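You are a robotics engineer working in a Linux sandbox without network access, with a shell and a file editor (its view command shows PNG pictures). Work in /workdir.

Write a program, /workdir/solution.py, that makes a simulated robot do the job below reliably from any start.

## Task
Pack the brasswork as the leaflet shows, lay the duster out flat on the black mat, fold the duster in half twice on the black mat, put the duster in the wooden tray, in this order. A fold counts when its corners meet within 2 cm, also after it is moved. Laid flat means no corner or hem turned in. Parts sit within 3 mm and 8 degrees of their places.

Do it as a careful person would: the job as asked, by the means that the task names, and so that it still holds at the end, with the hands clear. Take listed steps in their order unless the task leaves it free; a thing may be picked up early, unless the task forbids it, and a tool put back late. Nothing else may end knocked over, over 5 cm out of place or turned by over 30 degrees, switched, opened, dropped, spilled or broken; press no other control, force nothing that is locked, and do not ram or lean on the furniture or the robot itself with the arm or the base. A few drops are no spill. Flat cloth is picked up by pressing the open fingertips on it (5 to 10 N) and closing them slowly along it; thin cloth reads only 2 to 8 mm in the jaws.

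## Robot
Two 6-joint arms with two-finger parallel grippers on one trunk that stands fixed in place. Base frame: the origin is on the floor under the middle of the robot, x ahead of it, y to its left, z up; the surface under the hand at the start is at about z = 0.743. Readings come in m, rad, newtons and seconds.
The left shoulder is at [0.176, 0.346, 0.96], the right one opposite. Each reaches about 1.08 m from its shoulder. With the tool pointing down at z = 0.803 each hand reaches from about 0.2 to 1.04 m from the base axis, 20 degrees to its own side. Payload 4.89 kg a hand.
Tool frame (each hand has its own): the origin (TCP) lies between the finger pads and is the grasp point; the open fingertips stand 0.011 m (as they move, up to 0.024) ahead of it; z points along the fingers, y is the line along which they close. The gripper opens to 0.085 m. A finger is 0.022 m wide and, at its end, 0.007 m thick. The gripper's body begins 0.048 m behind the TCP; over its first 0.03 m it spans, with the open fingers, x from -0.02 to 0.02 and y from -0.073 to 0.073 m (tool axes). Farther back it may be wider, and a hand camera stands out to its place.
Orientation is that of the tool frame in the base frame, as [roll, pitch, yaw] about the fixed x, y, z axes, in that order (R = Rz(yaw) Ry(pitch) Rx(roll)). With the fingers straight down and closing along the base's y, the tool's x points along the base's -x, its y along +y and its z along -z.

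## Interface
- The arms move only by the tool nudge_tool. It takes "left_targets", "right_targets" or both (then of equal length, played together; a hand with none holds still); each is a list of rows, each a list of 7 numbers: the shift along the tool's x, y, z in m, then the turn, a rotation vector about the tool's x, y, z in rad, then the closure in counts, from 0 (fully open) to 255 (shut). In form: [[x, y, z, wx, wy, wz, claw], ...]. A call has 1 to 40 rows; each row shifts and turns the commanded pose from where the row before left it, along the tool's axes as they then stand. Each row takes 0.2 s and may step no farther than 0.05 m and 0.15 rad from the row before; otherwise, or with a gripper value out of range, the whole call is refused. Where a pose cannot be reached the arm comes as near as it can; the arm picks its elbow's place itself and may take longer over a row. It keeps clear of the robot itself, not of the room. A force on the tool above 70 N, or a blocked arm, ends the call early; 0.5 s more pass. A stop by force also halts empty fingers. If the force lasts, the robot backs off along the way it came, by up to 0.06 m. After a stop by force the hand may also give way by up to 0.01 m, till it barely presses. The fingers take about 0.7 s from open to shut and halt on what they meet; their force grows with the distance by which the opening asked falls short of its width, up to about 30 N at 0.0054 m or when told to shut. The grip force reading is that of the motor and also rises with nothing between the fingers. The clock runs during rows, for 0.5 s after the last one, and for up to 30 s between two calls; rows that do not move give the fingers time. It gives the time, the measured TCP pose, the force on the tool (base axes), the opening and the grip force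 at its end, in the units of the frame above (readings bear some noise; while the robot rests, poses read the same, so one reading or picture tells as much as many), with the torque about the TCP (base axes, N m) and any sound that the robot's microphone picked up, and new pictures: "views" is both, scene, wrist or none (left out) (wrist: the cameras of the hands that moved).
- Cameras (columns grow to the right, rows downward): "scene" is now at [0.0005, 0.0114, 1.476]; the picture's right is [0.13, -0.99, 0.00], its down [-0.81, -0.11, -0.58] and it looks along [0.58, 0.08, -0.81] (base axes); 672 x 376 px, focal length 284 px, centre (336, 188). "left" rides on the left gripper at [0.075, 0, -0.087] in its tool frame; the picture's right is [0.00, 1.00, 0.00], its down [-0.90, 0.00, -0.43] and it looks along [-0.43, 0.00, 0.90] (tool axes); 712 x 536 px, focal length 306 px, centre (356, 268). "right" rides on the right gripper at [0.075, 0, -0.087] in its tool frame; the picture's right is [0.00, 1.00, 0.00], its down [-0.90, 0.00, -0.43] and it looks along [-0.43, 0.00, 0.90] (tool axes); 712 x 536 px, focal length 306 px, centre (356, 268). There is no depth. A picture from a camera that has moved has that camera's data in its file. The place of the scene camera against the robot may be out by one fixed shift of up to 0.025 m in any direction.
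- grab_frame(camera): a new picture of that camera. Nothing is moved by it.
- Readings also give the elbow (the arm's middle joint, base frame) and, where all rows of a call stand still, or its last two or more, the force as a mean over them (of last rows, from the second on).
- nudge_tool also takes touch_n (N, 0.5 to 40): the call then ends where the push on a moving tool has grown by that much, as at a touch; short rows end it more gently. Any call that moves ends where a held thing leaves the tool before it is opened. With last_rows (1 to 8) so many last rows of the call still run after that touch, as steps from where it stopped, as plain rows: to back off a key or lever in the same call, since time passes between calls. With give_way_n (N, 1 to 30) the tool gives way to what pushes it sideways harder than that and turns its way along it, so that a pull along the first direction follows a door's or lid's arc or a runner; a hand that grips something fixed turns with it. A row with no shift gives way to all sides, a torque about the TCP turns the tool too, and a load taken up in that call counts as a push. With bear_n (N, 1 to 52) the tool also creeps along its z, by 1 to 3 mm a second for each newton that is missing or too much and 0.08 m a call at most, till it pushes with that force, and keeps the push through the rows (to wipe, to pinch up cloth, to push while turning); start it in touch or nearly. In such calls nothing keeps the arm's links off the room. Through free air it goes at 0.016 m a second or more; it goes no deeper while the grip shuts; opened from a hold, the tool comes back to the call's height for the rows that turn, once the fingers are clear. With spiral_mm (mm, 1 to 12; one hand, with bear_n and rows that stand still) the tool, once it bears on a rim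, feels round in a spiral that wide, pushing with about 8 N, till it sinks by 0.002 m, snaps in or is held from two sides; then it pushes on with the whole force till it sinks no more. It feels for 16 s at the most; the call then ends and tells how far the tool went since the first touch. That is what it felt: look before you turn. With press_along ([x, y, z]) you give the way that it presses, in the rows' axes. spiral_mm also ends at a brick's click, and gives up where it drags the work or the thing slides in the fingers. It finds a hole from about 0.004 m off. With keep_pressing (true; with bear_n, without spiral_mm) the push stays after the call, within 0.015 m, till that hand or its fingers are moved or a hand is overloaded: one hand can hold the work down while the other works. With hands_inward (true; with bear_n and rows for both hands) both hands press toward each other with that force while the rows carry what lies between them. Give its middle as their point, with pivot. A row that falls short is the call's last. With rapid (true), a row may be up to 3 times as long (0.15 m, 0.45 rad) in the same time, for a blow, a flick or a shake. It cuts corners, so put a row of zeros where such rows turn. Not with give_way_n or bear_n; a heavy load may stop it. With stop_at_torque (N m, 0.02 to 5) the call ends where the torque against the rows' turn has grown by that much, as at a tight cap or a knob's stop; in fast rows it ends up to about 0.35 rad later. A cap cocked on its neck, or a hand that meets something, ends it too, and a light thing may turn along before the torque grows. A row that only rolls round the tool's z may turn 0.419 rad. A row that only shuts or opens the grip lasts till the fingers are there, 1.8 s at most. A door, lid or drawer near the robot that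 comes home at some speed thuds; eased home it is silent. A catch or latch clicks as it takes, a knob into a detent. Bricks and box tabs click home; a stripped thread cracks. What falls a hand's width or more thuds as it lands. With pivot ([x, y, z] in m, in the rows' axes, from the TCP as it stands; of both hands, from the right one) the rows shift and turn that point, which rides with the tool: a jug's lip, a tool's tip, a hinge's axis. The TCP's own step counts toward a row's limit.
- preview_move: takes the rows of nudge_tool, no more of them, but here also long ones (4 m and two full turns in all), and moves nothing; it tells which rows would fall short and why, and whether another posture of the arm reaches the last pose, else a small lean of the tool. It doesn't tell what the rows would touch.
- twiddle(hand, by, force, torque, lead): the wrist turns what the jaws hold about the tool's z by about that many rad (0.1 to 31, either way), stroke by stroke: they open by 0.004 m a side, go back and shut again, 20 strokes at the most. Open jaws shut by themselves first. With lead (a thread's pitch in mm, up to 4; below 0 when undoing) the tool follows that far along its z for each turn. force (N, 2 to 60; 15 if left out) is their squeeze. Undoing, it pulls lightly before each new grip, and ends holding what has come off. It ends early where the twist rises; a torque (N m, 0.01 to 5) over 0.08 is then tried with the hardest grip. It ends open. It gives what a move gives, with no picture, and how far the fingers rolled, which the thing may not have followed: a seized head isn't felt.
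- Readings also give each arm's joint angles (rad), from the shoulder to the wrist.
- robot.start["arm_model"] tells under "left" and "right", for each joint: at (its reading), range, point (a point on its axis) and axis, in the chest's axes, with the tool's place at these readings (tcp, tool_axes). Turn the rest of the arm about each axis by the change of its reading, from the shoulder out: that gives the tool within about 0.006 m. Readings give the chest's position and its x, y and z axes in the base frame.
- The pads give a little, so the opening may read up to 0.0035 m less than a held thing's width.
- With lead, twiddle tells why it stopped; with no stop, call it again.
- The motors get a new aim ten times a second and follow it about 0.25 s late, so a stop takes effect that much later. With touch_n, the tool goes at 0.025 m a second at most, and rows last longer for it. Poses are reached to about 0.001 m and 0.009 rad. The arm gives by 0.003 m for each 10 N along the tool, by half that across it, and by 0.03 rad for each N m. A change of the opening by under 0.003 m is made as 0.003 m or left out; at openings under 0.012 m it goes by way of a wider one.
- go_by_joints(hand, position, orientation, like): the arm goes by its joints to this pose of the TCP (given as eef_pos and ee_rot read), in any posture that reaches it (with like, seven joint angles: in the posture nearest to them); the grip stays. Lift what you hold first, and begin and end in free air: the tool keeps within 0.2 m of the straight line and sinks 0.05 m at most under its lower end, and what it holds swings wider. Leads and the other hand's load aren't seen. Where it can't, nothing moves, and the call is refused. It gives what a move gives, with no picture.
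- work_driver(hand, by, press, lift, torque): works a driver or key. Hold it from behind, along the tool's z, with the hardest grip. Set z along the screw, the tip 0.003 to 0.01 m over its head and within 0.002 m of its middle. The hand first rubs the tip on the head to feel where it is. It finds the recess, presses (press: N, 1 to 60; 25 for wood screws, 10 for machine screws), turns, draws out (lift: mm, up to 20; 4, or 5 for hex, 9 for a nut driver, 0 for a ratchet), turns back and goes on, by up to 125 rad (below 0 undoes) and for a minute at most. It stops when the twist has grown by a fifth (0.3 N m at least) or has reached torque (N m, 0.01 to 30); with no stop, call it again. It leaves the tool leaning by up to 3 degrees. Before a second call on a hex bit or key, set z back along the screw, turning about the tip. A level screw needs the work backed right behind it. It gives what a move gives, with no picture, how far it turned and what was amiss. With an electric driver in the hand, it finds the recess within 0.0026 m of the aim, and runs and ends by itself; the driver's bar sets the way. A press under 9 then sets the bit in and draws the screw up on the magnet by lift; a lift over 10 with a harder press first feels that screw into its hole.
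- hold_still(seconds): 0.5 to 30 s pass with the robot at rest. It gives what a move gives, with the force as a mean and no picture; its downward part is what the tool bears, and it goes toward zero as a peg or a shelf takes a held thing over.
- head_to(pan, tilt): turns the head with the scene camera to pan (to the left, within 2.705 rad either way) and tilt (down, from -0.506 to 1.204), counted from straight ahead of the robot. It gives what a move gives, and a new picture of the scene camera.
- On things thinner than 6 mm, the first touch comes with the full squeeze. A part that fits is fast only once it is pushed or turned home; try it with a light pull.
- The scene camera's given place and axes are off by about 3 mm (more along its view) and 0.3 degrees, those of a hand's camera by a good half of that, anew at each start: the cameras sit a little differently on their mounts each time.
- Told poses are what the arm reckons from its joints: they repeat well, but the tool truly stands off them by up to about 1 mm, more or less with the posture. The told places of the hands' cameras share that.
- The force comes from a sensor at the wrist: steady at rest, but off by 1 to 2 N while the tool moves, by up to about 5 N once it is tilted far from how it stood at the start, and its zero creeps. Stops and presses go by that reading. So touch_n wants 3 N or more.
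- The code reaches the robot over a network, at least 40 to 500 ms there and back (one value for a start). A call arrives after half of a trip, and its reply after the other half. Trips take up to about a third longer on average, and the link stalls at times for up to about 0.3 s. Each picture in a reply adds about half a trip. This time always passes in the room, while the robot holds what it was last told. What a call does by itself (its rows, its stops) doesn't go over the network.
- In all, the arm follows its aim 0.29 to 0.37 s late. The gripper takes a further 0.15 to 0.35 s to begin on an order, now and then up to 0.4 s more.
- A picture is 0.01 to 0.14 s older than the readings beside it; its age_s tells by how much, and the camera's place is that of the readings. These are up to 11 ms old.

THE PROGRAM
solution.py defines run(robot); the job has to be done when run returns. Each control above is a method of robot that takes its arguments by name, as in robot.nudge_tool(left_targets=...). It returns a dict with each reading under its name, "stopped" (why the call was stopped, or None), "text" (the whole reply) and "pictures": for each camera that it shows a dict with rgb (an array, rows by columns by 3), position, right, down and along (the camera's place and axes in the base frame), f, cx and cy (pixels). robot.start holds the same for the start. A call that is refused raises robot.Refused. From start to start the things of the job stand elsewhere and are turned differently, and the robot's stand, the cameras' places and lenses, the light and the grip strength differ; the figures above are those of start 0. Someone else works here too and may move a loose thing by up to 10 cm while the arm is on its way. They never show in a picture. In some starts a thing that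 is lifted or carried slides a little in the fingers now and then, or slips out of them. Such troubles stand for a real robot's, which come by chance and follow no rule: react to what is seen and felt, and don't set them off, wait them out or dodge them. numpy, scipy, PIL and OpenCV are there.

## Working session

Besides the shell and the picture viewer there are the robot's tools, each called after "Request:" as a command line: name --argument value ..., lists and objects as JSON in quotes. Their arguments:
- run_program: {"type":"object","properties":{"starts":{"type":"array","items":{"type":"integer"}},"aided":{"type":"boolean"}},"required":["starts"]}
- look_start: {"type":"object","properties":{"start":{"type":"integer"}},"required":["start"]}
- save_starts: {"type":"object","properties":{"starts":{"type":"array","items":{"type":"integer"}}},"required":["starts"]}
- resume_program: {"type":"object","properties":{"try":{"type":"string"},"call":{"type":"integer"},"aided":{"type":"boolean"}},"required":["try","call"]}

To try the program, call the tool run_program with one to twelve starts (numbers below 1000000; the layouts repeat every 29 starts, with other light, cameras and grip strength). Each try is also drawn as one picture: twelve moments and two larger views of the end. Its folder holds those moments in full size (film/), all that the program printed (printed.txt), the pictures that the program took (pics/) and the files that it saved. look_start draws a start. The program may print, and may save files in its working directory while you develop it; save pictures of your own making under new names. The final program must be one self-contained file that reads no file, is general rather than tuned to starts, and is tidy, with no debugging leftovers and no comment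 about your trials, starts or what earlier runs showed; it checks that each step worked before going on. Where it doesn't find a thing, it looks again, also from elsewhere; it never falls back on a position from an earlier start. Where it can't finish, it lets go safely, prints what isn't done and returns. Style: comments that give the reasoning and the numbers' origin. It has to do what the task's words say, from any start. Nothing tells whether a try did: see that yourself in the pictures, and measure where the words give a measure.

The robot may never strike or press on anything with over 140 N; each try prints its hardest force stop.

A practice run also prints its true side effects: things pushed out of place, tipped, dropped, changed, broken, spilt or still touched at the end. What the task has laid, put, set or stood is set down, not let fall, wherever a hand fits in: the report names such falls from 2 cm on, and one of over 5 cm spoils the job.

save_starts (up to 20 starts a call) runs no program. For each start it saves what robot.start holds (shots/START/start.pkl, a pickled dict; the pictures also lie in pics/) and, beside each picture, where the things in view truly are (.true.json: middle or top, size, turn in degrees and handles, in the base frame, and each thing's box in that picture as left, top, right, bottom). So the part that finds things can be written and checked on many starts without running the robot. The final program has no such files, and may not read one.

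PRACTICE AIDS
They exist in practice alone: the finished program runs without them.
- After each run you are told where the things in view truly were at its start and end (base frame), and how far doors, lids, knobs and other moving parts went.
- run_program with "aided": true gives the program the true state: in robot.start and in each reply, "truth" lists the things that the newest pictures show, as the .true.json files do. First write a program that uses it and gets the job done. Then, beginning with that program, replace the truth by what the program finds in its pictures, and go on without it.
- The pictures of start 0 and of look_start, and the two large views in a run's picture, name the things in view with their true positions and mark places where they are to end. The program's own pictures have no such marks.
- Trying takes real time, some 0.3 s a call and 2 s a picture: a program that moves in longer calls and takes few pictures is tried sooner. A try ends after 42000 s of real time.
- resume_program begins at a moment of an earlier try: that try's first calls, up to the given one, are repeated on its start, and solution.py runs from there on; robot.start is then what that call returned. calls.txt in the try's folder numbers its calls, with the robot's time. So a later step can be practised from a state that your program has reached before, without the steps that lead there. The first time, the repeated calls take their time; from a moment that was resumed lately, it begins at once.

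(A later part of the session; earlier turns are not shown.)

```bash
cd /workdir; sed -n 205,285p src/f_duster.py; cat src/e_outline.py; cat src/g_run.py; cat dev/harness.py; cat dev/e11.py
```

```text
        tray_back, tray_side = self.tray.foot[:2] + turned(SQUARE * TRAY_HALF, self.tray.yaw).max(0)
        lane = max(tray_side + 0.005 + SIDE / 2, self.mat.foot[1] - 0.11)
        if outline.corners[NEAR_RIGHT, 1] < tray_side - 0.015:
            near = outline.corners[EDGES[1], 0]
            return np.array([np.clip(tray_back + 0.03, near.mean(), near.max()) + SIDE / 2, lane]), EDGES[0]
        if outline.centre[0] > goal[0] + 0.05:
            return np.array([goal[0], max(lane, min(outline.centre[1], goal[1]))]), EDGES[1]
        return goal, max(EDGES, key=lambda edge: DIAGONALS[edge].sum(0) @ (goal - outline.centre))

    def tow(self, outline, goal, edge):
        """Draws the duster toward goal by this edge, for as far as the fingers can go at once.
        Returns where its middle should then be."""
        shares = np.linspace(0, 1, 41)
        length = np.linalg.norm(goal - outline.centre) + abs(outline.yaw) * SIDE / 2

        def way(point):  # it is turned square over the first two thirds of the way
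            offset = np.exp(-1j * outline.yaw * np.minimum(1.5 * shares, 1)) * complex(*(point - outline.centre))
            return outline.centre + np.outer(shares, goal - outline.centre) + np.c_[offset.real, offset.imag]

        def free(hand, track):
            # A pressing finger jams against the mat's 3 mm edge, so one that starts beside it stays there.
            beside = beyond(self.mat, MAT_HALF, track)
            return (((beside[0] < -0.008) | (beside > 0.02)) & (beyond(self.tray, TRAY_HALF, track) > 0.03)
                    & (np.linalg.norm(track - ARM_AXIS[hand], axis=1) < 1.02))
        start, end = outline.corners[edge]
        outward = unit(start + end - 2 * outline.centre)
        spots = [(along, abs(inset - 0.025),
                  outline.edge(start + along / SIDE * (end - start), outward) - inset * outward)
                 for along, inset in product(np.arange(0.025, SIDE - 0.02, 0.015), (0.014, 0.028))]
        choices = {LEFT: [], RIGHT: []}
        for (along, cost, spot), hand in product(spots, choices):
            share = shares[max(np.argmin(np.r_[free(hand, way(spot)), False]) - 1, 0)]
            # A leading corner that overhangs its finger by much catches on the mat and rolls under.
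            if share * length > min(0.06, 0.7 * length) and (hand == RIGHT or along < 0.06):
                choices[hand].append((share, along, cost, way(spot)))
        # Two fingers near the corners keep the edge taut. One alone serves for a short way only.
        plans = [(min(left[0], right[0]), {LEFT: left, RIGHT: right}, left[1] + SIDE - right[1] + left[2] + right[2])
                 for left, right in product(*choices.values()) if right[1] - left[1] > 0.11]
        plans += [(min(left[0], 0.09 / length), {LEFT: left}, left[1] + left[2]) for left in choices[LEFT]]
        plans.sort(key=lambda plan: 1.2 * plan[2] - plan[0] * (length + 0.1))
        for count in (2, 1):
            for share, hands, _ in [plan for plan in plans if len(plan[1]) == count][:41:8]:
                stops = np.linspace(0, 40 * share, 4).round().astype(int)
                if self.slide({hand: own[3][stops] for hand, own in hands.items()}):
                    return way(outline.centre)[stops[-1]]
        # No finger gets at the first corner. Drawn along its other diagonal, the duster lets it trail
        # out; drawn from nearer the edge's middle, it also turns toward square.
        shift = (0.07 + max(beyond(self.mat, MAT_HALF, start), 0) / 2) * unit(end - outline.centre)
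        wanted = SIDE * np.clip(0.8 - outline.yaw, 0.5, 0.8)
        for _, _, spot in sorted(spots[1::2], key=lambda spot: abs(spot[0] - wanted)):
            track = spot + np.outer(shares, shift)
            if free(RIGHT, track).all() and self.slide({RIGHT: track[::20]}):
                return outline.centre + shift
        raise Trouble("the duster lies where the hands can't draw it")

    @staticmethod
    def short_corner(outline):
        """The corner that is out of square with the other three, and the way to its proper place."""
        corners, ideal = outline.corners, DIAGONALS * SIDE / 2
        places = []
        for k in range(4):
            rest = np.arange(4) != k
            a, b = ideal[rest] - ideal[rest].mean(0), corners[rest] - corners[rest].mean(0)
            angle = np.arctan2((a[:, 0] * b[:, 1] - a[:, 1] * b[:, 0]).sum(), (a * b).sum())
            place = corners[rest].mean(0) + turned(ideal[k] - ideal[rest].mean(0), angle)
            places.append((np.linalg.norm(turned(a, angle) - b), k, place - corners[k]))
        return min(places, key=lambda place: place[0])[1:]

    @staticmethod
    def flat(outline):
        """A hem or corner turned in, or a pleat, shortens a side and takes from the area."""
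        sides = np.linalg.norm(outline.corners - np.roll(outline.corners, 1, 0), axis=1)
        return sides.min() > SIDE - 0.012 and outline.area > 0.965 * SIDE ** 2

    def smooth(self, outline, inward):
        """Pulls out a pleat by the ends of the short side. Where two sides are short, a corner is turned
        in: one that lies on top comes out when drawn outward, one that lies under when drawn inward."""
        lengths = np.array([np.linalg.norm(np.subtract(*outline.corners[edge])) for edge in EDGES])
        spots = outline.corners - 0.025 * np.array([unit(corner - outline.centre) for corner in outline.corners])
        if np.sort(lengths)[1] > SIDE - 0.014:
            left, right = spots[EDGES[lengths.argmin()]]


# ------------------------------------------------------------------------- seeing the duster

SIDE = 0.38          # of the open duster
CLOTH_Z = MAT_Z + 0.002
NEAR_LEFT, NEAR_RIGHT, FAR_RIGHT, FAR_LEFT = range(4)
DIAGONALS = np.array([[-1, 1], [-1, -1], [1, -1], [1, 1]])


class Outline:
    """The largest patch of yellow in a picture, as it lies on the bench."""

    def __init__(self, view):
        self.view = view
        self.chart = Chart(view.point([view.centre[0], FINGER_ROW / 2], CLOTH_Z), 0.6, 0.0015)
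        red, green, blue = np.moveaxis(view.rgb.astype(np.float32), -1, 0)
        yellow = (np.minimum(red, green) - blue) * (cv2.dilate(view.yellow, np.ones((3, 3))) > 0.5)
        plan = view.sample(cv2.GaussianBlur(yellow, (0, 0), 0.7), self.chart.points(CLOTH_Z))
        # A blurred edge lies where the colour is half as strong as within.
        level = 0.5 * np.median(plan[plan > 40]) if (plan > 40).any() else np.inf
        mask = cv2.morphologyEx((plan > level).astype(np.uint8), cv2.MORPH_OPEN, np.ones((3, 3)))
        contours, _ = cv2.findContours(mask, cv2.RETR_EXTERNAL, cv2.CHAIN_APPROX_NONE)
        contour = max(contours, key=cv2.contourArea, default=np.zeros((1, 1, 2), np.int32))
        self.mask = cv2.drawContours(np.zeros_like(mask), [contour], -1, 1, -1)
        self.area = self.mask.sum() * self.chart.cell ** 2
        self.points = self.chart.place(contour[:, 0, ::-1])
        self.whole = view.shows(np.c_[self.points, np.full(len(self.points), CLOTH_Z)])
        rough = wrap(np.radians(cv2.minAreaRect(self.points.astype(np.float32))[2]), np.pi / 2)
        self.corners = np.array([self.corner(unit(way)) for way in turned(DIAGONALS, rough)])
        self.centre = self.corners.mean(0)
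        near_left, near_right, far_right, far_left = self.corners
        across = near_left + far_left - near_right - far_right
        self.yaw = bearing(far_left + far_right - near_left - near_right + [across[1], -across[0]])

    def corner(self, way):
        """The outline's tip in this direction; blur has rounded about 2 mm off it."""
        reach = self.points @ way
        tip = self.points[reach > reach.max() - 0.002].mean(0)
        return tip + way * (reach.max() + 0.002 - tip @ way)

    def edge(self, through, way):
        """Where the line through this point, going this way, last leaves the duster."""
        offset = self.points - through
        aside = np.abs(offset @ [-way[1], way[0]])
        return through + way * (offset @ way)[aside <= max(aside.min(), 0.004)].max()


def layer_corners(view, near, outward, z):
    """In a close picture of a stack of corners: the tip of the top layer, and the tip of the whole stack.
    Each layer's edge throws a thin shadow. Seen from a hub inside the stack, the top layer's edge is the
    innermost unbroken dark line; it is traced over a fan of rays by dynamic programming."""
    light = cv2.GaussianBlur(np.log(view.rgb[..., :2].mean(2, dtype=np.float32) + 8), (0, 0), 0.7)
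    shadow = cv2.morphologyEx(light, cv2.MORPH_BLACKHAT, cv2.getStructuringElement(cv2.MORPH_ELLIPSE, (7, 7)))
    rays = toward(bearing(outward) + np.linspace(-0.5, 0.5, 81)).T
    fan = near - 0.1 * outward + rays[:, None] * np.arange(0.035, 0.14, 0.0005)[:, None]
    points = np.dstack([fan, np.full(fan.shape[:2], z)])
    bare = (view.sample(view.yellow, points) < 0.5) | (view.sample(view.light, points) < -0.6)
    lines = np.maximum(ramp(cv2.blur(view.sample(shadow, points), (1, 3)), 0.025, 0.07), bare)
    gains = lines - 1.5 * np.maximum.accumulate(np.pad(lines, ((0, 0), (5, 0)))[:, :-5], axis=1)
    jumps = 0.02 * np.subtract.outer(*[np.arange(fan.shape[1])] * 2) ** 2
    total, sources = gains[0], []
    for gain in gains[1:]:
        sources.append((total - jumps).argmax(1))
        total = gain + (total - jumps).max(1)
    path = [total.argmax()]
    for source in sources[::-1]:
        path.insert(0, source[path[0]])
    edges = (fan[np.arange(len(rays)), steps] for steps in (path, len(bare.T) - 1 - (~bare)[:, ::-1].argmax(1)))
    return [edge[(edge @ outward).argmax()] for edge in edges]


# ------------------------------------------------------------------------------------- the job

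def clear_hands(arms):
    """Sets down whatever a hand still holds, opens it and takes it up out of the way."""
    for hand in (LEFT, RIGHT):
        if arms.claw[hand] == closure(0.0) and arms.gap(hand) > 0.0008:
            arms.go(hand, at(arms.position(hand), BENCH_Z + 0.02), step=0.004, touch_n=5)
        arms.grip([hand], min(arms.gap(hand) + 0.03, FULL_GAP), rows=2)
        arms.withdraw({hand: (at(arms.position(hand), max(arms.position(hand)[2], 0.95)), None)}, CLEAR_Z)


def run(robot):
    arms = Arms(robot)
    packer, duster = Packer(arms), Duster(arms)
    to_do = ["pack the brasswork", "lay the duster flat", "fold it once", "fold it again", "put it in the tray"]
    try:
        arms.go(RIGHT, [0.55, -0.35, 1.0], down())  # out of the left arm's way
        packer.calibrate()
        # The searches begin where the bench has room: the mat right of the block, the tray right of the mat.
        beside = packer.block.foot[:2] - [0.035, 0.395]
        duster.mat = duster.locate(LEFT, MAT, MAT_HALF, [beside, beside + [0.05, -0.1], beside + [-0.05, 0.1]])
        packer.pack(duster.mat)
        if not packer.missing():
            to_do.remove("pack the brasswork")
        duster.find_tray()
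        outline = duster.lay_flat(duster.mat.foot[:2] + [0.22, -0.4])
        to_do.remove("lay the duster flat")
        outline = duster.fold_in_half(outline)
        to_do.remove("fold it once")
        outline = duster.fold_in_quarters(outline)
        to_do.remove("fold it again")
        duster.put_in_tray(outline)
        to_do.remove("put it in the tray")
        arms.withdraw({RIGHT: duster.parked(RIGHT)}, CLEAR_Z)
        packer.inspect(packer.filled)  # it has to hold at the end
    except (Trouble, robot.Refused) as trouble:
        print("Stopped:", trouble)
    clear_hands(arms)
    faults = [f"not done: {step}" for step in to_do] + [f"not in the block: {name}" for name in packer.missing()]
    print("\n".join(faults + duster.doubts) or "All is done.")

# ---- development harness (not part of the final program)
import sys, traceback, pickle, functools
np.set_printoptions(suppress=True, precision=4, linewidth=220)
TRUTH = {'now': None}
class Spy:
    def __init__(s, robot):
        s._r = robot; s.start = robot.start; s.Refused = robot.Refused; s.n = 0; TRUTH['now'] = robot.start.get('truth')
    def __getattr__(s, name):
        f = getattr(s._r, name)
        def call(**kw):
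            r = f(**kw); s.n += 1
            if r.get('truth') is not None: TRUTH['now'] = r['truth']
            o = {k: v for k, v in kw.items() if not k.endswith('_targets')}
            line = '  #%d %s %s' % (s.n, name, o or '')
            for h in ('left', 'right'):
                if h + '_targets' in kw and h + '_eef_pos' in r:
                    line += ' %s[%d] %s F%s gap %.4f' % (h[0].upper(), len(kw[h + '_targets']), np.array(r[h + '_eef_pos']), r[h + '_contact_force'], r[h + '_finger_gap'])
            if 'time' in r: line += ' t=%.1f' % r['time']
            if r.get('stopped'): line += ' STOP: ' + r['stopped'][:110]
            tx = r.get('text', '')
            if name == 'preview_move': line += ' PREVIEW ' + repr({k: v for k, v in r.items() if k not in ('truth',)})[:0] + r['text'][:150]; tx = ''
            for key in ('short', 'sound', 'heard', 'spiral', 'felt', 'thud'):
                for ln in tx.split('\n'):
                    if key in ln and 'STOP' not in line: line += ' NOTE: ' + ln[:200]; break
            print(line)
            return r
        return call
def true(name): return [t for t in (TRUTH['now'] or []) if t['name'] == name]
def fmt(v):
    if isinstance(v, Thing):
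        s = '%s %s yaw %.3f m %.2f' % (v.kind.name, v.foot, v.yaw, v.match)
        up = v.rotation.apply(UP)
        if abs(up[2]) < 0.9999: s += ' up %s' % up
        T = [dict(t, centre=t.get('centre', t.get('top'))) for t in true(v.kind.name)]
        if T and v.foot[2] > 0.5:
            t = min(T, key=lambda t: np.linalg.norm(np.array(t['centre']) - v.middle))
            s += ' (err mm %s tilt %s yaw %s)' % (np.round((v.middle + (v.rotation.apply([0.0015, 0, 0]) if v.kind is LAMP else 0) - t['centre']) * 1000, 1), t.get('tilt'), t.get('yaw'))
        return s
    if isinstance(v, Grasp): return 'Grasp %s yaw %.2f pitch %.2f skew %.1f merit %.4f' % (v.position, v.yaw, v.pitch, v.skew, v.merit)
    if isinstance(v, (list, tuple)): return '[' + '; '.join(fmt(x) for x in v) + ']'
    if isinstance(v, np.ndarray) and v.size > 30: return '<%s>' % (v.shape,)
    if isinstance(v, float): return '%.4f' % v
    return repr(v)[:300] if not isinstance(v, np.ndarray) else str(v).replace('\n', '')
def watch(owner, *names, after=None):
    for name in names:
        f = getattr(owner, name) if owner is not None else globals()[name]
        def wrapper(*a, _f=f, _n=name, **k):
            r = _f(*a, **k); print(_n.upper(), fmt(r), after(*a) if after else ''); return r
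        if owner is None: globals()[name] = wrapper
        else: setattr(owner, name, wrapper)
def logged(main):
    def run(robot):
        old = sys.stdout; sys.stdout = open('log.txt', 'w', buffering=1)
        try: main(Spy(robot))
        except Exception: traceback.print_exc(file=sys.stdout); print('CRASH', sys.exc_info()[1], file=old)
        finally:
            if robot.start.get('truth') is not None: robot.head_to(pan=2.6, tilt=-0.4)  # shortens the report
            sys.stdout.close(); sys.stdout = old
    return run
def trues():
    return ' '.join('%s%s/%s/%s' % (t['name'].split()[-1][0], np.round(np.array(t['centre']) * 1000).astype(int).tolist(), t['tilt'], t['yaw']) for t in TRUTH['now'] or [] if t['name'] in (LAMP.name, VALVE.name, CUP.name, WHISTLE.name)).replace(', ', ',')
watch(None, 'find_block', 'find_parts')
watch(Packer, 'approach', 'take', 'insert', 'set_aside')
watch(Packer, 'calibrate', after=lambda s: (s.arms.camera_error[LEFT], fmt(s.block)))
watch(Packer, 'inspect', after=lambda s, i: (s.filled, fmt(s.block)[15:], trues()))

def rel(tag, B=None):
    C = np.array(true('duster')[0]['own_corners']) * 1000; C = C - C[0]
    f = lambda v: '(' + ','.join('%d' % round(x) for x in v) + ')'
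    OUT.append(tag + ''.join(f(C[k] if B is None else np.r_[(C - B)[k, :2], C[k, 2]]) for k in (1, 2, 3))); return C
OUT = []
def trial(d, o, along=0.5, tab=0.065, force=14, lean=0.7, back=0.085, height=0.085, slack=0.012):
    arms = d.arms
    P['force'][4] = force
    a, b = o.corners[[NEAR_RIGHT, FAR_RIGHT]]
    inward = unit(o.centre - (a + b) / 2)
    hold = Hold(RIGHT, o.edge(a + along * (b - a), -inward) + tab * inward, inward, 0.0)
    arms.withdraw({LEFT: d.parked(LEFT)}, CLEAR_Z)
    ok = d.take(hold, 4, tab); OUT.append('take %s gap %.1f' % (ok, 1000 * arms.gap(RIGHT)))
    if lean > 0:
        arms.move({RIGHT: [hold.pose(at(hold.pin + 0.004 * inward, MAT_Z + 0.008), 0.0, 0.0), hold.pose(at(hold.pin + 0.012 * inward, MAT_Z + 0.016), 0.0, min(lean, 0.6))]}, step=0.018)
        arms.look(RIGHT); rel('rolled', B)
    arms.move({RIGHT: [hold.pose(at(hold.pin - back * inward, CLOTH_Z + height), 0.0, lean)]}, step=0.018)
    arms.look(RIGHT); rel('lift', B)
    bk = toward(np.pi / 2 + wrap(d.tray.yaw, np.pi / 2))
    there = Hold(RIGHT, d.tray.foot[:2] - bk * (SIDE / 4 - tab + P['right']), bk, 0.0)
    arms.move({RIGHT: [there.pose(at(there.pin + 0.07 * bk, CLOTH_Z + height), 0.0, lean), there.pose(at(there.pin, CLOTH_Z + 0.02), 0.0, min(lean, 0.7))]}, step=0.018)
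    arms.look(RIGHT); rel('down', B)
    if lean > 0: arms.move({RIGHT: [there.pose(at(there.pin + slack * bk, CLOTH_Z + 0.015), 0.0, 0.0)]}, step=0.018)
    d.let_go([there])
    d.see(d.tray.foot[:2], 0.14); rel('tray', B)
@logged
def run(robot):
    global B
    arms = Arms(robot); d = Duster(arms); arms.save = True
    arms.look(LEFT)
    m = true('black mat')[0]['top']
    d.mat = Thing(MAT, at(m, BENCH_Z), spin(0))
    d.tray = Thing(TRAY, at([0.56, -0.416], BENCH_Z), spin(np.radians(-3)))
    o = d.see(np.array(true('duster')[0]['own_corners'])[0, :2] + [0.095, -0.095], 0.14)
    B = rel('pre')
    trial(d, o, **V)
    print('RESULT', V, ' '.join(OUT))
```

```bash
cd /workdir; ls runs; cat dev/mock.py; cat dev/stw4.py; cat dev/endc.py; grep -n "def stance" -A75 /tmp/src_028/f_duster.py | head -130
```

```text
002_start1
004_start0
005_start22
006_start22
007_start4
007_start9
008_start0
008_start11
008_start19
008_start20
008_start22
008_start26
008_start28
008_start3
009_start0
010_start30
010_start31
010_start32
010_start33
010_start34
010_start35
010_start36
010_start37
010_start38
010_start39
010_start40
010_start41
011_start30
011_start31
011_start38
012_start31
012_start38
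012_start40
012_start52
013_start0
014_start0
014_start11
014_start15
014_start19
014_start20
014_start22
014_start23
014_start26
014_start28
014_start3
014_start5
014_start9
015_start0
016_start0
016_start11
016_start15
016_start19
016_start20
016_start22
016_start23
016_start26
016_start28
016_start3
016_start5
016_start9
017_start0
017_start11
017_start15
017_start19
017_start20
017_start22
017_start23
017_start26
017_start28
017_start3
017_start5
017_start9
018_start0
018_start11
018_start15
018_start19
018_start20
018_start22
018_start23
018_start26
018_start28
018_start3
018_start5
018_start8
019_start0
019_start11
019_start15
019_start18
019_start19
019_start20
019_start22
019_start23
019_start26
019_start3
019_start5
019_start9
020_start1
020_start10
020_start15
020_start16
020_start2
020_start20
020_start23
020_start24
020_start26
020_start4
020_start6
020_start7
021_start58
021_start59
021_start60
021_start61
021_start62
021_start63
021_start64
021_start65
021_start66
021_start67
021_start68
021_start69
022_start64
023_start70
023_start71
023_start72
023_start73
023_start74
023_start75
023_start76
023_start77
023_start78
023_start79
023_start80
023_start81
024_start108
024_start110
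024_start111
024_start113
024_start78
024_start87
024_start88
024_start89
024_start90
024_start93
024_start94
024_start96
025_start116
025_start117
025_start118
025_start120
025_start121
025_start124
025_start126
025_start127
025_start128
025_start129
025_start130
025_start137
026_start145
026_start148
026_start150
026_start154
026_start156
026_start160
026_start164
026_start165
026_start167
026_start168
026_start171
026_start173
027_start175
027_start176
027_start178
027_start180
027_start181
027_start182
027_start183
027_start184
027_start186
027_start187
027_start197
027_start198
028_start203
028_start206
028_start208
028_start214
028_start217
028_start218
028_start219
028_start220
028_start222
028_start224
028_start229
028_start231
029_start222
030_start222
031_start232
031_start233
031_start234
031_start235
031_start236
031_start237
031_start238
031_start239
031_start240
031_start241
031_start242
031_start243
"""Kinematic stand-in with flat-shaded pictures: catches plain errors before a real try."""
import sys,os,pickle,json,glob,numpy as np,cv2
sys.path.insert(0,'/workdir'); os.makedirs('/tmp/mock',exist_ok=True); os.chdir('/tmp/mock')
import solution as S
from scipy.spatial.transform import Rotation as R
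n=int(sys.argv[1]); st=pickle.load(open(f'/workdir/shots/{n}/start.pkl','rb')); T={}
for f in sorted(glob.glob(f'/workdir/shots/{n}/pics/*.true.json')):
    d=json.load(open(f)); d=d if isinstance(d,list) else d.get('things',d)
    for t in d: T[t['name']]=t
m=np.array(T['black mat']['top']); tr=np.array((T.get('wooden tray') or {'centre':T['brass tray']['top']})['centre'])
KINDS={k.name:k for k in (S.LAMP,S.VALVE,S.CUP,S.WHISTLE)}
PARTS=[S.Thing(k,np.r_[m[:2]+o,.74],S.spin(y)) for k,o,y in ((S.LAMP,[-.15,.47],1.),(S.LAMP,[0,.55],2.5),(S.VALVE,[-.16,.38],0),(S.CUP,[-.07,.36],0),(S.CUP,[-.1,.6],0),(S.WHISTLE,[-.08,.45],0))]
HELD=[]; B=S.Thing(S.BLOCK,np.r_[m[:2]+[.035,.395],.74],S.spin(0))
def brass(s,p,r,rows):
    gap=0.085*(1-rows[-1][6]/255)
    if HELD:
        part,f,q=HELD; part.foot=p+r.apply(f); part.rotation=r*q; part.sunk=0
        if gap>part.kind.width:
            HELD.clear(); g=S.BLOCK_TOP if S.beyond(B,S.BLOCK_HALF,part.middle[:2])<0 else S.MAT_Z if abs(part.middle[1]-m[1])<.28 else .74
            if part.axis[2]>0.97:
                part.rotation=S.spin(part.yaw); part.foot[2]=g
                for i in range(6):
                    if np.linalg.norm((S.seat(B,i).foot-part.foot)[:2])<0.003: part.foot=S.seat(B,i).foot; part.sunk=.016
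            else: n=S.lying(part.kind,part.middle,g,S.bearing(part.axis)); part.foot,part.rotation=n.foot,n.rotation
            while any(o is not part and not o.sunk and np.linalg.norm((o.middle-part.middle)[:2])<0.05 for o in PARTS) and g<.75: part.foot=part.foot+[0,0.01,0]
            print('mock release',part.kind.name,part.foot,part.axis)
    else:
        for part in PARTS:
            if np.linalg.norm(part.middle-p)<0.04 and gap<part.kind.width: HELD.extend([part,r.inv().apply(part.foot-p),r.inv()*part.rotation]); break
class Robot:
    class Refused(Exception): pass
    def __init__(s):
        s.start=dict(st,truth=list(T.values())); s.s={k:v for k,v in s.start.items() if k!='pictures'}; s.cloth=np.array(T['duster']['own_corners'])[:,:2]; s.stage=0; s.s['text']=''
    def nudge_tool(s,**k):
        for h in('left','right'):
            rows=k.get(h+'_targets')
            if rows is None: continue
            assert 1<=len(rows)<=40
            p=np.array(s.s[h+'_eef_pos']); r=R.from_euler('xyz',s.s[h+'_ee_rot'])
            for w in rows:
                assert np.linalg.norm(w[:3])<=0.05 and np.linalg.norm(w[3:6])<=0.15 and 0<=w[6]<=255,w
                p=p+r.apply(w[:3]); r=r*R.from_rotvec(w[3:6])
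                if S.spare_reach(h,p,r)<0: print('REACH',h,p)
            if h=='left': brass(s,p,r,rows)
            s.s.update({h+'_eef_pos':p.tolist(),h+'_ee_rot':r.as_euler('xyz').tolist(),h+'_finger_gap':max(0.085*(1-w[6]/255),HELD[0].kind.width-.001 if HELD and h=='left' else 0.003),h+'_mean force':[0,0,0]})
        s.s['time']+=0.2*len(rows or k.get('left_targets'))+0.8; s.s['stopped']=None
        return dict(s.s,pictures={})
    def preview_move(s,**k): return dict(text='ok')
    def head_to(s,**k): return {}
    def grab_frame(s,camera):
        p=np.array(s.s[camera+'_eef_pos']); r=R.from_euler('xyz',s.s[camera+'_ee_rot'])
        pic=dict(position=p+r.apply([.075,0,-.087]),right=r.apply([0,1,0]),down=r.apply([-.903,0,-.43]),along=r.apply([-.43,0,.903]),f=306.,cx=356,cy=268,rgb=np.full((536,712,3),(82,115,92),np.uint8))
        v=S.View(pic); im=pic['rgb']
        def poly(xy,z,c): cv2.fillConvexPoly(im,np.round(v.project(np.c_[xy,np.full(len(xy),z)])*16-8).astype(np.int32),c,cv2.LINE_AA,4)
        poly(m[:2]+S.SQUARE*S.MAT_HALF,.743,(88,88,92)); poly(tr[:2]+S.SQUARE*.125,.755,(120,85,75))
        b=S.Thing(S.BLOCK,np.r_[m[:2]+[.035,.395],.74],S.spin(0)); l=S.paint(v,[b],np.zeros((536,712),np.uint8)); im[l==S.WOOD]=(130,95,85); im[l==S.HOLE]=(20,30,70)
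        l=S.paint(v,sorted(PARTS,key=lambda t:-np.linalg.norm(t.middle-v.eye)),np.zeros((536,712),np.uint8)); im[l==S.BRASS]=(190,160,60); im[l==S.COPPER]=(220,150,105); im[l==S.GREY]=(110,110,110)
        poly(s.cloth,.745,(230,190,40)); return dict(pictures={camera:pic},truth=list(dict(T,duster=dict(T['duster'],own_corners=np.c_[s.cloth,np.full(4,.744)].tolist())).values()))
rb=Robot(); c=m[:2]+[0,-.045]
def after(name,f):
    g=getattr(S.Duster,name)
    def w(*a,**k): r=g(*a,**k); f(); return r
    setattr(S.Duster,name,w)
def setc(x): rb.cloth=x
def tow(self,o,*g,_t=S.Duster.tow):
    r=_t(self,o,*g); setc(r+S.DIAGONALS*.19); return r
S.Duster.tow=tow
def fo(): rb.stage+=1; setc(c+[-.095,0]+S.DIAGONALS*[.09,.19] if rb.stage==1 else c+[-.095,.095]+S.DIAGONALS*.09)
_lb=S.Duster.left_behind; S.Duster.left_behind=lambda *a: _lb(*a) and False
after('fold',fo); after('stow',lambda:setc(tr[:2]+S.DIAGONALS*.09))
S.run(rb); os.system("grep -E 'REACH|Error|Trouble|line|DONE' log.txt | tail -8 | cut -c1-200; grep -o 't=[0-9.]*' log.txt | tail -1")
import sys,re,glob,numpy as np
g=lambda l:np.array([eval(x) for x in re.findall(r'\[[-\d,]+\]',l)]).astype(float)
f=lambda v:'('+','.join('%d'%x for x in v)+')'
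R=[]
for D in sorted(glob.glob('runs/02[03-8]_start*')+glob.glob('runs/019*')):
    try: L=open(D+'/log.txt').read().split('\n')
    except: continue
    S=[k for k,l in enumerate(L) if l.startswith('STOW')]
    if not S or 'False' in L[S[0]]: continue
    k=S[0]; T=[j for j in range(k) if L[j].startswith('TAKE')][-1]
    pre=[l for l in L[:T] if l.startswith('DUSTER') and ' note ' not in l]; post=[l for l in L[k:] if l.startswith('DUSTER')]
    if not pre or not post: continue
    B,C=g(pre[-1]),g(post[0])
    if np.linalg.norm(B[:,None]-B[None],axis=2).max()>40: continue
    calls=[l for l in L[:T] if 'nudge' in l][-5:]
    gap=float(re.search(r'gap ([\d.]+)',calls[-1]).group(1))*1000
    F=[re.search(r'F\[(.*?)\]',c).group(1) for c in calls[-3:-1]]
    notes=[(l.split()[3],g(l)) for l in L[T-1:k] if l.startswith('DUSTER note')]
    d=(C-C[0])-(B-B[0]); top=lambda l:float(re.search(r'top ([\d.]+)',l).group(1))*1000-743
    R.append((gap,D[5:]+' gap %.1f top %d->%d '%(gap,top(pre[-1]),top(post[0]))+''.join(f(d[i,:2]) for i in (1,2,3)).ljust(28)+' pre'+''.join(f((B-B[0])[i]) for i in (1,2))+' '+' '.join(t[:4]+''.join(f(((X-X[0])-(B-B[0]))[i,:2]) for i in (1,2,3))+'c0'+f((X-B)[0,:2]) for t,X in notes if t in('shut','lifted'))))
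for r in sorted(R): print(r[1])
import numpy as np,sys
D={232:[[0.356,-0.249,0.746],[0.369,-0.261,0.755],[0.366,-0.248,0.75],[0.366,-0.245,0.748]],
233:[[0.477,-0.25,0.746],[0.479,-0.26,0.756],[0.475,-0.248,0.751],[0.482,-0.256,0.748]],
234:[[0.418,-0.371,0.746],[0.419,-0.382,0.756],[0.418,-0.369,0.751],[0.423,-0.373,0.748]],
235:[[0.466,-0.369,0.746],[0.473,-0.388,0.762],[0.47,-0.366,0.753],[0.466,-0.385,0.748]],
236:[[0.38,-0.222,0.746],[0.386,-0.237,0.755],[0.384,-0.222,0.751],[0.384,-0.22,0.748]],
237:[[0.493,-0.225,0.746],[0.498,-0.235,0.757],[0.492,-0.224,0.751],[0.495,-0.23,0.748]],
238:[[0.388,-0.261,0.746],[0.38,-0.283,0.756],[0.385,-0.268,0.75],[0.386,-0.277,0.748]],
239:[[0.473,-0.321,0.746],[0.477,-0.319,0.758],[0.476,-0.31,0.749],[0.482,-0.318,0.748]],
240:[[0.424,-0.337,0.746],[0.427,-0.35,0.756],[0.424,-0.336,0.75],[0.427,-0.344,0.748]],
241:[[0.32,-0.243,0.746],[0.315,-0.254,0.758],[0.309,-0.243,0.747],[0.328,-0.25,0.748]],
242:[[0.417,-0.363,0.746],[0.433,-0.37,0.756],[0.422,-0.362,0.752],[0.426,-0.36,0.748]],
243:[[0.464,-0.299,0.746],[0.467,-0.301,0.757],[0.462,-0.29,0.749],[0.466,-0.298,0.747]]}
for k,C in D.items():
    C=np.array(C)*1000; d=np.linalg.norm(C[:,None]-C[None],axis=2); d2=np.linalg.norm((C[:,None]-C[None])[...,:2],axis=2)
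    print(k,(C[1:]-C[0]).round().astype(int).tolist(),'3D max %.1f'%d.max(),'2D max %.1f'%d2.max(),' pairs3D 03 %.0f 12 %.0f 01 %.0f 23 %.0f'%(d[0,3],d[1,2],d[0,1],d[2,3]))
139:    def stance(self, tracks, layers):
140-        """Poses of shut fingertips along {hand: points} that the arms can follow, or None."""
141-        arms = self.arms
142-        aside = {hand: self.parked(hand) for hand in (LEFT, RIGHT) if hand not in tracks}
143-        if aside:
144-            arms.withdraw(aside, CLEAR_Z)
145-        for poses in self.leanings(tracks, MAT_Z + layers * LAYER)[:24:3]:
146-            if arms.can({hand: [(at(own[0][0], OVER_Z), own[0][1]), *own, (at(own[-1][0], OVER_Z), None)]
147-                         for hand, own in poses.items()}):
148-                arms.claw.update({hand: closure(0.012) for hand in tracks})  # shut tips would pinch a pleat
149-                return poses
150-        return None
151-
152-    def press(self, poses, force, step=0.02, height=OVER_Z, **options):
153-        """Comes down from this height on the first of {hand: poses} and bears on the cloth through the others."""
154-        arms = self.arms
155-        over = {hand: [(at(own[0][0], height), own[0][1]), (own[0][0] + 0.008 * UP, None)] for hand, own in poses.items()}
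156-        # The last millimetres slowly: the arm's mass makes a hard knock of a quick touch.
157-        if arms.move(over) or arms.move({hand: own[:1] for hand, own in poses.items()}, step=0.002):
158-            return
159-        bear = dict(bear_n=force, press_along=arms.downward(next(iter(poses))))
160-        arms.send({hand: [STILL + [arms.claw[hand]]] * 3 for hand in poses}, **bear, **options)
161-        rest = {hand: [(at(position, arms.position(hand)[2]), None) for position, _ in own[1:]] for hand, own in poses.items()}
162-        if all(rest.values()):
163-            arms.move(rest, step=step, **bear)
164-
165-    def lift(self, hands, height=OVER_Z):
166-        self.arms.move({hand: [(at(self.arms.position(hand), height), None)] for hand in hands}, step=0.03)
167-
168-    def slide(self, tracks, layers=1, force=PRESS_N, step=0.02):
169-        """Presses each hand's fingertips on the cloth and draws them along {hand: points}.
170-        Returns False if the arms can't get there."""
171-        poses = self.stance(tracks, layers)
172-        if poses:
173-            self.press(poses, force, step)
174-            self.lift(poses)
175-        return poses is not None
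176-
177-    def iron(self, corner, yaw, strokes, layers):
178-        """The right hand holds the folded duster down, and the left one strokes it toward its open edge.
179-        That draws the top layer taut, and slides over it once it is. Places count from the near left corner."""
180-        def place(forward, inside):
181-            return corner + turned([forward, -inside], yaw)
182-        track = [place(*point) for stroke in strokes for point in stroke]
183-        poses = self.stance({LEFT: track, RIGHT: [place(*P['pin'])] * len(track)}, layers)
184-        if poses:
185-            self.arms.move({hand: [(at(own[0][0], OVER_Z), own[0][1])] for hand, own in poses.items()})
186-            self.press({RIGHT: poses[RIGHT][:1]}, 15, keep_pressing=True)
187-            for first in range(0, len(track), 2):
188-                self.press({LEFT: poses[LEFT][first:first + 2]}, P['stroke'], 0.008, height=MAT_Z + 0.07)
189-                self.lift([LEFT], MAT_Z + 0.07)
190-                self.note(Hold(LEFT, 0, 0, 0), 'stroke')
191-            self.lift(poses)
192-
193-    def next_leg(self, outline, goal):
194-        """Where the duster goes next, and its leading corners (for the left hand and for the right).
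195-        Cloth slides off the tray's rim but crumples against it. So it goes straight to the left
196-        till it is past the tray, then forward between the tray and the leaflet."""
197-        tray_back, tray_side = self.tray.foot[:2] + turned(SQUARE * TRAY_HALF, self.tray.yaw).max(0)
198-        lane = max(tray_side + 0.005 + SIDE / 2, self.mat.foot[1] - 0.11)
199-        if outline.corners[NEAR_RIGHT, 1] < tray_side - 0.015:
200-            near = outline.corners[EDGES[1], 0]
201-            return np.array([np.clip(tray_back + 0.03, near.mean(), near.max()) + SIDE / 2, lane]), EDGES[0]
202-        if outline.centre[0] > goal[0] + 0.05:
203-            return np.array([goal[0], max(lane, min(outline.centre[1], goal[1]))]), EDGES[1]
204-        return goal, max(EDGES, key=lambda edge: DIAGONALS[edge].sum(0) @ (goal - outline.centre))
205-
206-    def tow(self, outline, goal, edge):
207-        """Draws the duster toward goal by this edge, for as far as the fingers can go at once.
208-        Returns where its middle should then be."""
209-        shares = np.linspace(0, 1, 41)
210-        length = np.linalg.norm(goal - outline.centre) + abs(outline.yaw) * SIDE / 2
211-
212-        def way(point):  # it is turned square over the first two thirds of the way
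213-            offset = np.exp(-1j * outline.yaw * np.minimum(1.5 * shares, 1)) * complex(*(point - outline.centre))
214-            return outline.centre + np.outer(shares, goal - outline.centre) + np.c_[offset.real, offset.imag]
```

```bash
cd /workdir; python dev/stw4.py | cut -c1-210; for f in dev/e[1-9].py dev/e10.py; do echo "== $f"; head -12 $f | cut -c1-200; done
```

```text
023_start71 gap 3.6 top 38->46 (-6,-25)(-1,-18)(-2,-15)     pre(5,-6,11)(10,13,6) 
020_start1 gap 3.7 top 34->35 (-3,-6)(-3,-8)(0,-6)         pre(13,-11,16)(16,5,5) 
024_start94 gap 4.0 top 27->35 (-59,-4)(-31,-3)(-1,-23)     pre(-2,-2,9)(-13,-2,2) shut(-12,-14)(-5,-7)(-4,8)c0(15,-14) lift(-36,-8)(-26,2)(-15,17)c0(46,-68)
019_start5 gap 4.1 top 35->40 (1,-9)(-1,-4)(-1,1)          pre(16,-4,17)(12,2,7) 
025_start128 gap 4.3 top 37->35 (2,-4)(12,-4)(17,-12)        pre(11,-16,15)(3,3,3) shut(-2,-3)(-1,-2)(0,0)c0(0,0)
020_start16 gap 4.4 top 40->36 (7,-8)(5,0)(1,-3)            pre(22,7,8)(14,12,0) 
028_start206 gap 4.4 top 31->37 (-13,-25)(3,-11)(4,-15)      pre(-2,5,8)(-23,13,-1) 
019_start22 gap 4.5 top 27->42 (-2,-5)(-2,-4)(-1,-5)        pre(9,-27,17)(16,-3,12) 
020_start6 gap 4.7 top 26->39 (6,-15)(1,-8)(-1,-6)         pre(6,-1,11)(13,5,6) 
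019_start9 gap 4.8 top 26->40 (-3,-9)(-4,-7)(0,-7)         pre(3,-4,19)(19,19,9) 
020_start2 gap 4.8 top 38->40 (6,-18)(5,-11)(-2,-3)        pre(14,-2,11)(24,8,0) 
020_start20 gap 4.9 top 40->39 (1,-24)(2,-22)(0,-7)         pre(13,-4,8)(5,11,3) 
019_start11 gap 5.1 top 28->39 (1,-12)(1,-3)(1,-4)          pre(0,11,17)(3,15,6) 
019_start15 gap 5.2 top 26->40 (5,-15)(4,-6)(0,-5)          pre(-3,-9,16)(-4,-3,9) 
020_start15 gap 5.2 top 27->30 (-4,-14)(0,-9)(0,-1)         pre(8,-13,7)(19,-3,3) 
019_start3 gap 5.3 top 31->40 (-2,-11)(-1,1)(6,2)          pre(5,-11,15)(11,-8,6) 
024_start88 gap 5.3 top 31->39 (-53,-21)(-39,-15)(-18,-5)   pre(4,-23,9)(0,1,6) shut(-8,-6)(-6,-13)(-2,-1)c0(12,-6) lift(-48,5)(-37,2)(-24,12)c0(57,-62)
027_start180 gap 5.4 top 33->42 (-4,-13)(3,-1)(2,-3)         pre(1,12,6)(-6,9,2) lift(0,-11)(3,-2)(2,-4)c0(11,-102)
026_start156 gap 5.6 top 29->44 (-1,-12)(3,-3)(3,-5)         pre(-1,8,8)(-7,11,1) shut(-1,-1)(0,3)(0,3)c0(0,0) lift(1,-10)(4,-2)(3,-4)c0(16,-104)
023_start81 gap 5.9 top 27->40 (-8,-13)(-3,-3)(-4,-4)       pre(-5,-4,11)(-5,15,2) 
027_start175 gap 6.1 top 38->37 (1,-11)(2,-2)(0,0)           pre(-2,11,10)(-3,14,3) lift(1,-9)(0,-3)(-1,0)c0(0,-105)
023_start73 gap 6.2 top 30->38 (7,-12)(10,-2)(2,2)          pre(-8,2,6)(-9,5,2) 
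027_start183 gap 6.3 top 30->39 (-5,-10)(-1,-2)(0,-4)        pre(2,7,8)(-3,9,3) lift(-2,-9)(1,-2)(1,-2)c0(13,-104)
023_start74 gap 6.5 top 36->39 (3,-9)(1,-5)(2,1)            pre(2,1,7)(6,15,3) 
019_start20 gap 6.7 top 30->43 (1,-15)(0,-9)(-2,-4)         pre(-2,-5,15)(14,2,12) 
027_start198 gap 6.7 top 38->48 (1,-11)(4,-6)(2,-7)          pre(-1,12,9)(-5,3,3) lift(2,-9)(3,-8)(2,-7)c0(4,-101)
028_start231 gap 6.8 top 56->58 (-5,1)(-1,6)(-5,-8)          pre(15,35,0)(9,21,0) 
026_start145 gap 7.0 top 35->35 (-1,-10)(-2,-8)(-3,-8)       pre(19,2,11)(2,6,3) shut(-3,2)(-3,2)(-1,6)c0(0,2) lift(-4,-12)(-6,-10)(-4,-8)c0(-3,-105)
023_start80 gap 7.1 top 39->45 (3,-21)(2,-17)(-1,-14)       pre(2,0,13)(6,16,0) 
025_start130 gap 7.2 top 26->39 (-8,-31)(-2,-25)(13,-21)     pre(6,-10,11)(3,-1,3) shut(0,-4)(0,0)(0,0)c0(0,0)
027_start182 gap 7.2 top 36->38 (-1,-8)(1,-5)(-1,-6)         pre(8,10,7)(-4,20,4) lift(0,-7)(-1,-6)(-1,-6)c0(-3,-107)
026_start148 gap 7.3 top 38->35 (-9,-7)(-1,0)(-1,-1)         pre(14,-1,16)(1,13,2) shut(-2,3)(-1,4)(0,3)c0(0,0) lift(-6,-5)(-1,-1)(0,-2)c0(8,-105)
028_start214 gap 7.3 top 41->42 (3,-2)(6,7)(4,5)             pre(-4,4,8)(-17,5,2) 
024_start90 gap 7.5 top 33->38 (-14,5)(-5,4)(-7,-4)         pre(14,6,9)(3,3,3) shut(-7,-3)(12,5)(6,-2)c0(10,-13) lift(-13,11)(10,13)(1,6)c0(15,-81)
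026_start165 gap 7.5 top 30->40 (-11,-12)(-9,-8)(-6,-5)      pre(4,-4,15)(-1,14,4) shut(-4,-2)(-3,0)(-2,0)c0(0,0) lift(-8,-11)(-8,-8)(-6,-3)c0(0,-92)
023_start72 gap 7.6 top 34->32 (-3,-36)(-1,-25)(0,-10)      pre(9,2,10)(5,8,2) 
023_start76 gap 7.6 top 41->42 (-3,-33)(-5,-31)(-6,-32)     pre(3,5,18)(7,25,0) 
025_start121 gap 7.7 top 36->33 (-2,0)(-3,7)(-1,12)          pre(8,-3,8)(4,0,3) shut(-1,-7)(-1,1)(0,1)c0(0,0)
025_start129 gap 7.7 top 38->50 (37,24)(24,25)(22,25)        pre(7,-9,12)(7,4,3) shut(-1,-3)(-1,0)(0,0)c0(0,0)
028_start203 gap 8.0 top 34->35 (7,-4)(4,-3)(2,-5)           pre(1,17,12)(-2,13,1) 
026_start164 gap 8.1 top 34->36 (-1,-10)(-1,-4)(-3,-7)       pre(7,19,7)(-6,14,1) shut(-2,-3)(-2,1)(-2,1)c0(0,-1) lift(0,-12)(-1,-6)(-1,-7)c0(6,-86)
027_start178 gap 8.4 top 33->38 (4,-3)(1,0)(2,-1)            pre(-5,13,3)(-10,6,2) lift(2,-6)(2,-4)(4,-2)c0(7,-109)
023_start77 gap 8.6 top 44->38 (-12,-37)(-11,-28)(0,-1)     pre(1,-4,7)(5,14,0) 
025_start137 gap 8.7 top 37->51 (-48,-11)(-33,-2)(-25,-6)    pre(13,-22,18)(10,4,4) shut(-2,-4)(-2,0)(0,-1)c0(0,0)
023_start75 gap 8.8 top 40->41 (0,-23)(-5,-14)(1,-4)        pre(3,-7,11)(9,11,3) 
028_start229 gap 9.4 top 36->34 (-3,-13)(-1,0)(0,-5)         pre(2,10,6)(1,13,1) 
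027_start186 gap 9.7 top 30->34 (-5,-13)(2,-3)(2,-1)         pre(-4,3,5)(-17,3,2) lift(-2,-15)(1,-7)(1,-2)c0(-1,-109)
028_start222 gap 9.9 top 36->38 (1,-13)(2,-3)(0,-3)          pre(-2,8,9)(1,13,6) 
019_start0 gap 10.4 top 24->34 (0,-12)(-2,-4)(0,2)          pre(-2,-10,17)(7,-3,10) 
025_start124 gap 10.4 top 39->43 (63,3)(161,104)(180,119)     pre(12,-17,16)(5,1,2) shut(-2,-2)(0,-1)(0,1)c0(0,0)
026_start154 gap 10.4 top 24->36 (0,-11)(0,-11)(0,-9)         pre(4,-18,19)(4,3,4) shut(0,1)(-2,3)(0,2)c0(-1,-1) lift(2,-10)(0,-9)(1,-7)c0(4,-70)
026_start167 gap 10.4 top 39->32 (9,-11)(12,5)(1,-7)          pre(13,32,12)(-1,29,0) shut(-2,-1)(-2,1)(-1,1)c0(0,0) lift(2,-16)(3,-4)(1,-6)c0(9,-86)
019_start18 gap 10.5 top 36->43 (5,-13)(-4,-7)(1,-8)         pre(8,-2,13)(5,14,7) 
026_start160 gap 10.5 top 36->33 (4,0)(10,3)(2,0)             pre(21,12,21)(5,28,4) shut(-3,1)(-2,2)(-1,2)c0(0,0) lift(-1,-2)(-1,-1)(0,0)c0(5,-100)
026_start171 gap 10.5 top 36->32 (-1,-2)(-2,1)(-2,-1)         pre(16,8,8)(2,2,3) shut(-2,-3)(-1,0)(0,0)c0(0,0) lift(-4,-4)(-3,-1)(-2,-1)c0(7,-97)
027_start187 gap 10.8 top 35->40 (-4,-13)(-2,-7)(-1,-1)       pre(3,6,9)(3,17,0) lift(-2,-12)(-3,-7)(-1,-1)c0(3,-97)
028_start220 gap 10.8 top 38->37 (8,0)(3,5)(3,2)              pre(-5,11,6)(-3,9,3) 
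027_start184 gap 10.9 top 31->32 (-1,-15)(0,-12)(1,-10)       pre(0,10,8)(-14,3,3) lift(5,-15)(1,-12)(1,-9)c0(-4,-111)
027_start197 gap 10.9 top 32->34 (-1,-3)(-1,-2)(1,2)          pre(0,5,7)(-4,3,2) lift(-2,-5)(-2,-4)(0,1)c0(1,-113)
025_start126 gap 11.2 top 35->54 (-122,-27)(12,104)(7,119)    pre(7,-4,15)(3,8,4) shut(-2,-5)(-1,-2)(0,0)c0(0,0)
027_start181 gap 11.2 top 37->37 (1,-12)(2,-7)(1,-7)          pre(4,8,11)(8,21,4) lift(2,-9)(1,-5)(1,-5)c0(2,-95)
028_start208 gap 11.2 top 33->35 (-3,-25)(-1,-13)(-4,-13)     pre(3,4,8)(2,5,4) 
019_start19 gap 11.6 top 44->40 (-6,-9)(-2,-4)(-3,-4)        pre(8,-12,25)(1,2,9) 
026_start150 gap 11.6 top 39->37 (-12,-19)(-6,-7)(-2,-2)      pre(14,9,8)(1,4,3) shut(-3,0)(-2,4)(-1,4)c0(0,0) lift(-6,-13)(-4,-6)(-2,-1)c0(3,-81)
027_start176 gap 11.8 top 37->31 (-8,-17)(-5,-6)(-1,-3)       pre(-5,9,8)(3,16,3) lift(-5,-15)(-6,-5)(-1,-2)c0(0,-112)
025_start120 gap 12.0 top 34->42 (-13,-9)(-2,-3)(8,-1)        pre(10,4,5)(0,17,0) shut(-3,-1)(-2,0)(0,-1)c0(0,0)
026_start173 gap 12.6 top 37->36 (-5,-14)(-1,-13)(1,-9)       pre(1,-12,13)(1,3,3) shut(-2,-2)(-1,0)(-1,2)c0(0,0) lift(1,-11)(2,-9)(2,-6)c0(7,-70)
025_start127 gap 12.8 top 40->38 (-59,12)(-54,23)(-44,30)     pre(-4,0,7)(-3,3,5) shut(-2,-3)(-1,2)(0,1)c0(-1,0)
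== dev/e1.py
import json
def run(robot):
    b = B(robot)
    def shot(name):
        r = b.snap(L)
        c = r['pictures'][L]
        pickle.dump(dict(pic=c, truth=r.get('truth'), tcp=b.pose(L)[0], rot=b.pose(L)[1].as_matrix(), gap=b.last['left_finger_gap'], q=b.last['left_joint angles']), open(name + '.pkl', 'wb'))
    b.go(L, [0.53, 0.5, 1.1], down(0, -0.25)); shot('survey')
    blk = np.array(b.thing('carrying block')[0]['centre'])
    b.go(L, [blk[0] + 0.0, blk[1] + 0.06, 1.08], down(0, -0.25)); shot('survey2')
    parts = [t for t in b.last['truth'] if t['name'] in ('engine lamp', 'safety valve', 'grease cup', 'whistle')]
    b.go(L, [blk[0] + 0.08, blk[1] - 0.02, 1.02], down(0, 0.7)); shot('leaflet')
== dev/e2.py
@logged
def run(robot):
    Packer(Arms(robot)).pack()
    print('DONE')
== dev/e3.py
@logged
def run(robot):
    arms = Arms(robot)
    def shot(name, h=RIGHT):
        r = robot.grab_frame(camera=h); pickle.dump(dict(pic=r['pictures'][h], truth=r.get('truth')), open(name + '.pkl', 'wb'))
    arms.move({LEFT: [([0.5, 0.55, 1.09], down(0, -0.25))], RIGHT: [([0.64, -0.05, 1.22], down(0, -0.16))]}, rest=1); shot('high')
    m = true('black mat')[0]['top']
    arms.go(RIGHT, [m[0] + 0.06, m[1] - 0.02, 1.22], down(0, -0.16), rest=1); shot('mat')
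    arms.go(RIGHT, [m[0] + 0.2, m[1] - 0.36, 1.2], down(0, -0.05), rest=1); shot('cloth')
    arms.go(RIGHT, [m[0] + 0.15, m[1] - 0.25, 1.2], down(1.5, -0.16), rest=1); shot('cloth2')
    if abs(m[0] - 0.485) > 0.01 or robot.start['left_eef_pos'][0] < 0.6: return
    arms.go(LEFT, [0.35, 0.46, 0.9], down())
== dev/e4.py
@logged
def run(robot):
    arms = Arms(robot); A = np.array
    C = corners('start', robot)
    edge_grasp(arms, {LEFT: (A([0.545, 0.236]), A([0, -1.]), 0.05, 0.004, 0.004, -1), RIGHT: (A([0.545, -0.157]), A([0, 1.]), 0.065, 0.004, 0.005, 1)})
    corners('grasped')
    arms.shift({LEFT: A([0, -0.02, 0.06]), RIGHT: A([0, 0.02, 0.06])}, step=0.015, views='both')
    corners('lifted')
    arms.shift({LEFT: A([0, 0.045, -0.052]), RIGHT: A([0, -0.055, -0.052])}, step=0.015)
    arms.grip([LEFT, RIGHT], 0.03, rows=2)
    arms.shift({LEFT: A([0, 0.03, 0.01]), RIGHT: A([0, -0.03, 0.01])}, step=0.015)
    C = corners('down', robot)
== dev/e5.py

@logged
def run(robot):
    n = layout()
    V, S = {0:(0,0),1:(1,0),2:(2,0),4:(0,1),5:(1,1),8:(2,1),10:(0,2),11:(1,2),12:(2,2),13:(0,3),14:(1,3),21:(2,3)}.get(n,(0,0))
    P.update([dict(endrows=0), dict(), dict(twist=True, endrows=0)][V])
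    P.update([dict(), dict(cap=0.5), dict(tab=(0.035, 0.043, 0.04)), dict(cap=0.08)][S])
    print('layout', n, 'V', V, 'S', S)
    arms = Arms(robot)
    arms.go(RIGHT, [0.55, -0.35, 1.0], down())
    p = Packer(arms); p.locate_block(); p.calibrate()
    arms.save = True
== dev/e6.py
@logged
def run(robot):
    arms = Arms(robot)
    print(arms.can({LEFT: [(np.array([0.5,0.4,0.9]), down())]}))
    print(arms.can({LEFT: [(np.array([1.3,0.4,0.9]), down())], RIGHT: [(np.array([0.5,-0.3,0.9]), down())]}))
    for p in (0,0.1,0.2,0.3,-0.1,-0.2,-0.3):
        for yaw in (0, 1.57):
            print(p, yaw, arms.can({LEFT: [(np.array([0.318,0.478,0.9]), down(yaw,p)), (np.array([0.318,0.478,0.785]), down(yaw,p))]}))
== dev/e7.py

def setup(robot):
    arms = Arms(robot); arms.save = True
    d = Duster(arms)
    arms.look(LEFT)
    d.mat = Thing(MAT, at(true('black mat')[0]['top'], BENCH_Z), spin(0))
    return arms, d

@logged
def run(robot):
    arms, d = setup(robot)
    o = Outline(arms.look(LEFT)); corners()
== dev/e8.py

@logged
def run(robot):
    n = layout()
    A, B = {0:(0,0),3:(1,0),5:(0,1),9:(1,1),11:(0,0),15:(1,0),19:(0,1),20:(1,1),22:(0,0),23:(1,0),26:(0,1),28:(1,1)}.get(n,(0,0))
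    P.update([dict(), dict(tab=(0.035, 0.055, 0.065), force={1: 10, 2: 9, 4: 14}, release=(0.035, 0.045))][A])
    P.update([dict(), dict(carry=0.05)][B])
    print('layout', n, 'A', A, 'B', B)
    fixture(n)
    arms = Arms(robot)
    arms.go(RIGHT, [0.55, -0.35, 1.0], down())
    p = Packer(arms); p.calibrate()
== dev/e9.py

_corners = Duster.corners
def _c(self, near, outward, layers):
    r = _corners(self, near, outward, layers); print('TIPS', layers, 'near', np.round(near * 1000), 'top', np.round(r[0] * 1000), 'stack', np.round(r[1] * 1000))
    corners('close %s v%02d' % ({2: 'one' if outward[1] < 0 else 'c3', 4: 'mat', 5: 'tray'}[layers], SHOT[0])); return r
Duster.corners = _c
def mark(name, text):
    f = getattr(Duster, name)
    def g(self, *a):
        print(text); self.arms.save = True; self.notes = text in ('FOLD1', 'FOLD2'); return f(self, *a)
    setattr(Duster, name, g)
mark('fold_in_half', 'FLAT'); mark('fold_in_quarters', 'FOLD1'); mark('put_in_tray', 'FOLD2')
== dev/e10.py

_corners = Duster.corners
def _c(self, near, outward, layers):
    r = _corners(self, near, outward, layers); print('TIPS', layers, 'near', np.round(near * 1000), 'top', np.round(r[0] * 1000), 'stack', np.round(r[1] * 1000))
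    corners('close %s v%02d' % ({2: 'one' if outward[1] < 0 else 'c3', 4: 'mat', 5: 'tray'}[layers], SHOT[0])); return r
Duster.corners = _c
def mark(name, text):
    f = getattr(Duster, name)
    def g(self, *a):
        print(text); self.arms.save = True; self.notes = text in ('FOLD1', 'FOLD2'); return f(self, *a)
    setattr(Duster, name, g)
mark('fold_in_half', 'FLAT'); mark('fold_in_quarters', 'FOLD1'); mark('put_in_tray', 'FOLD2')
```

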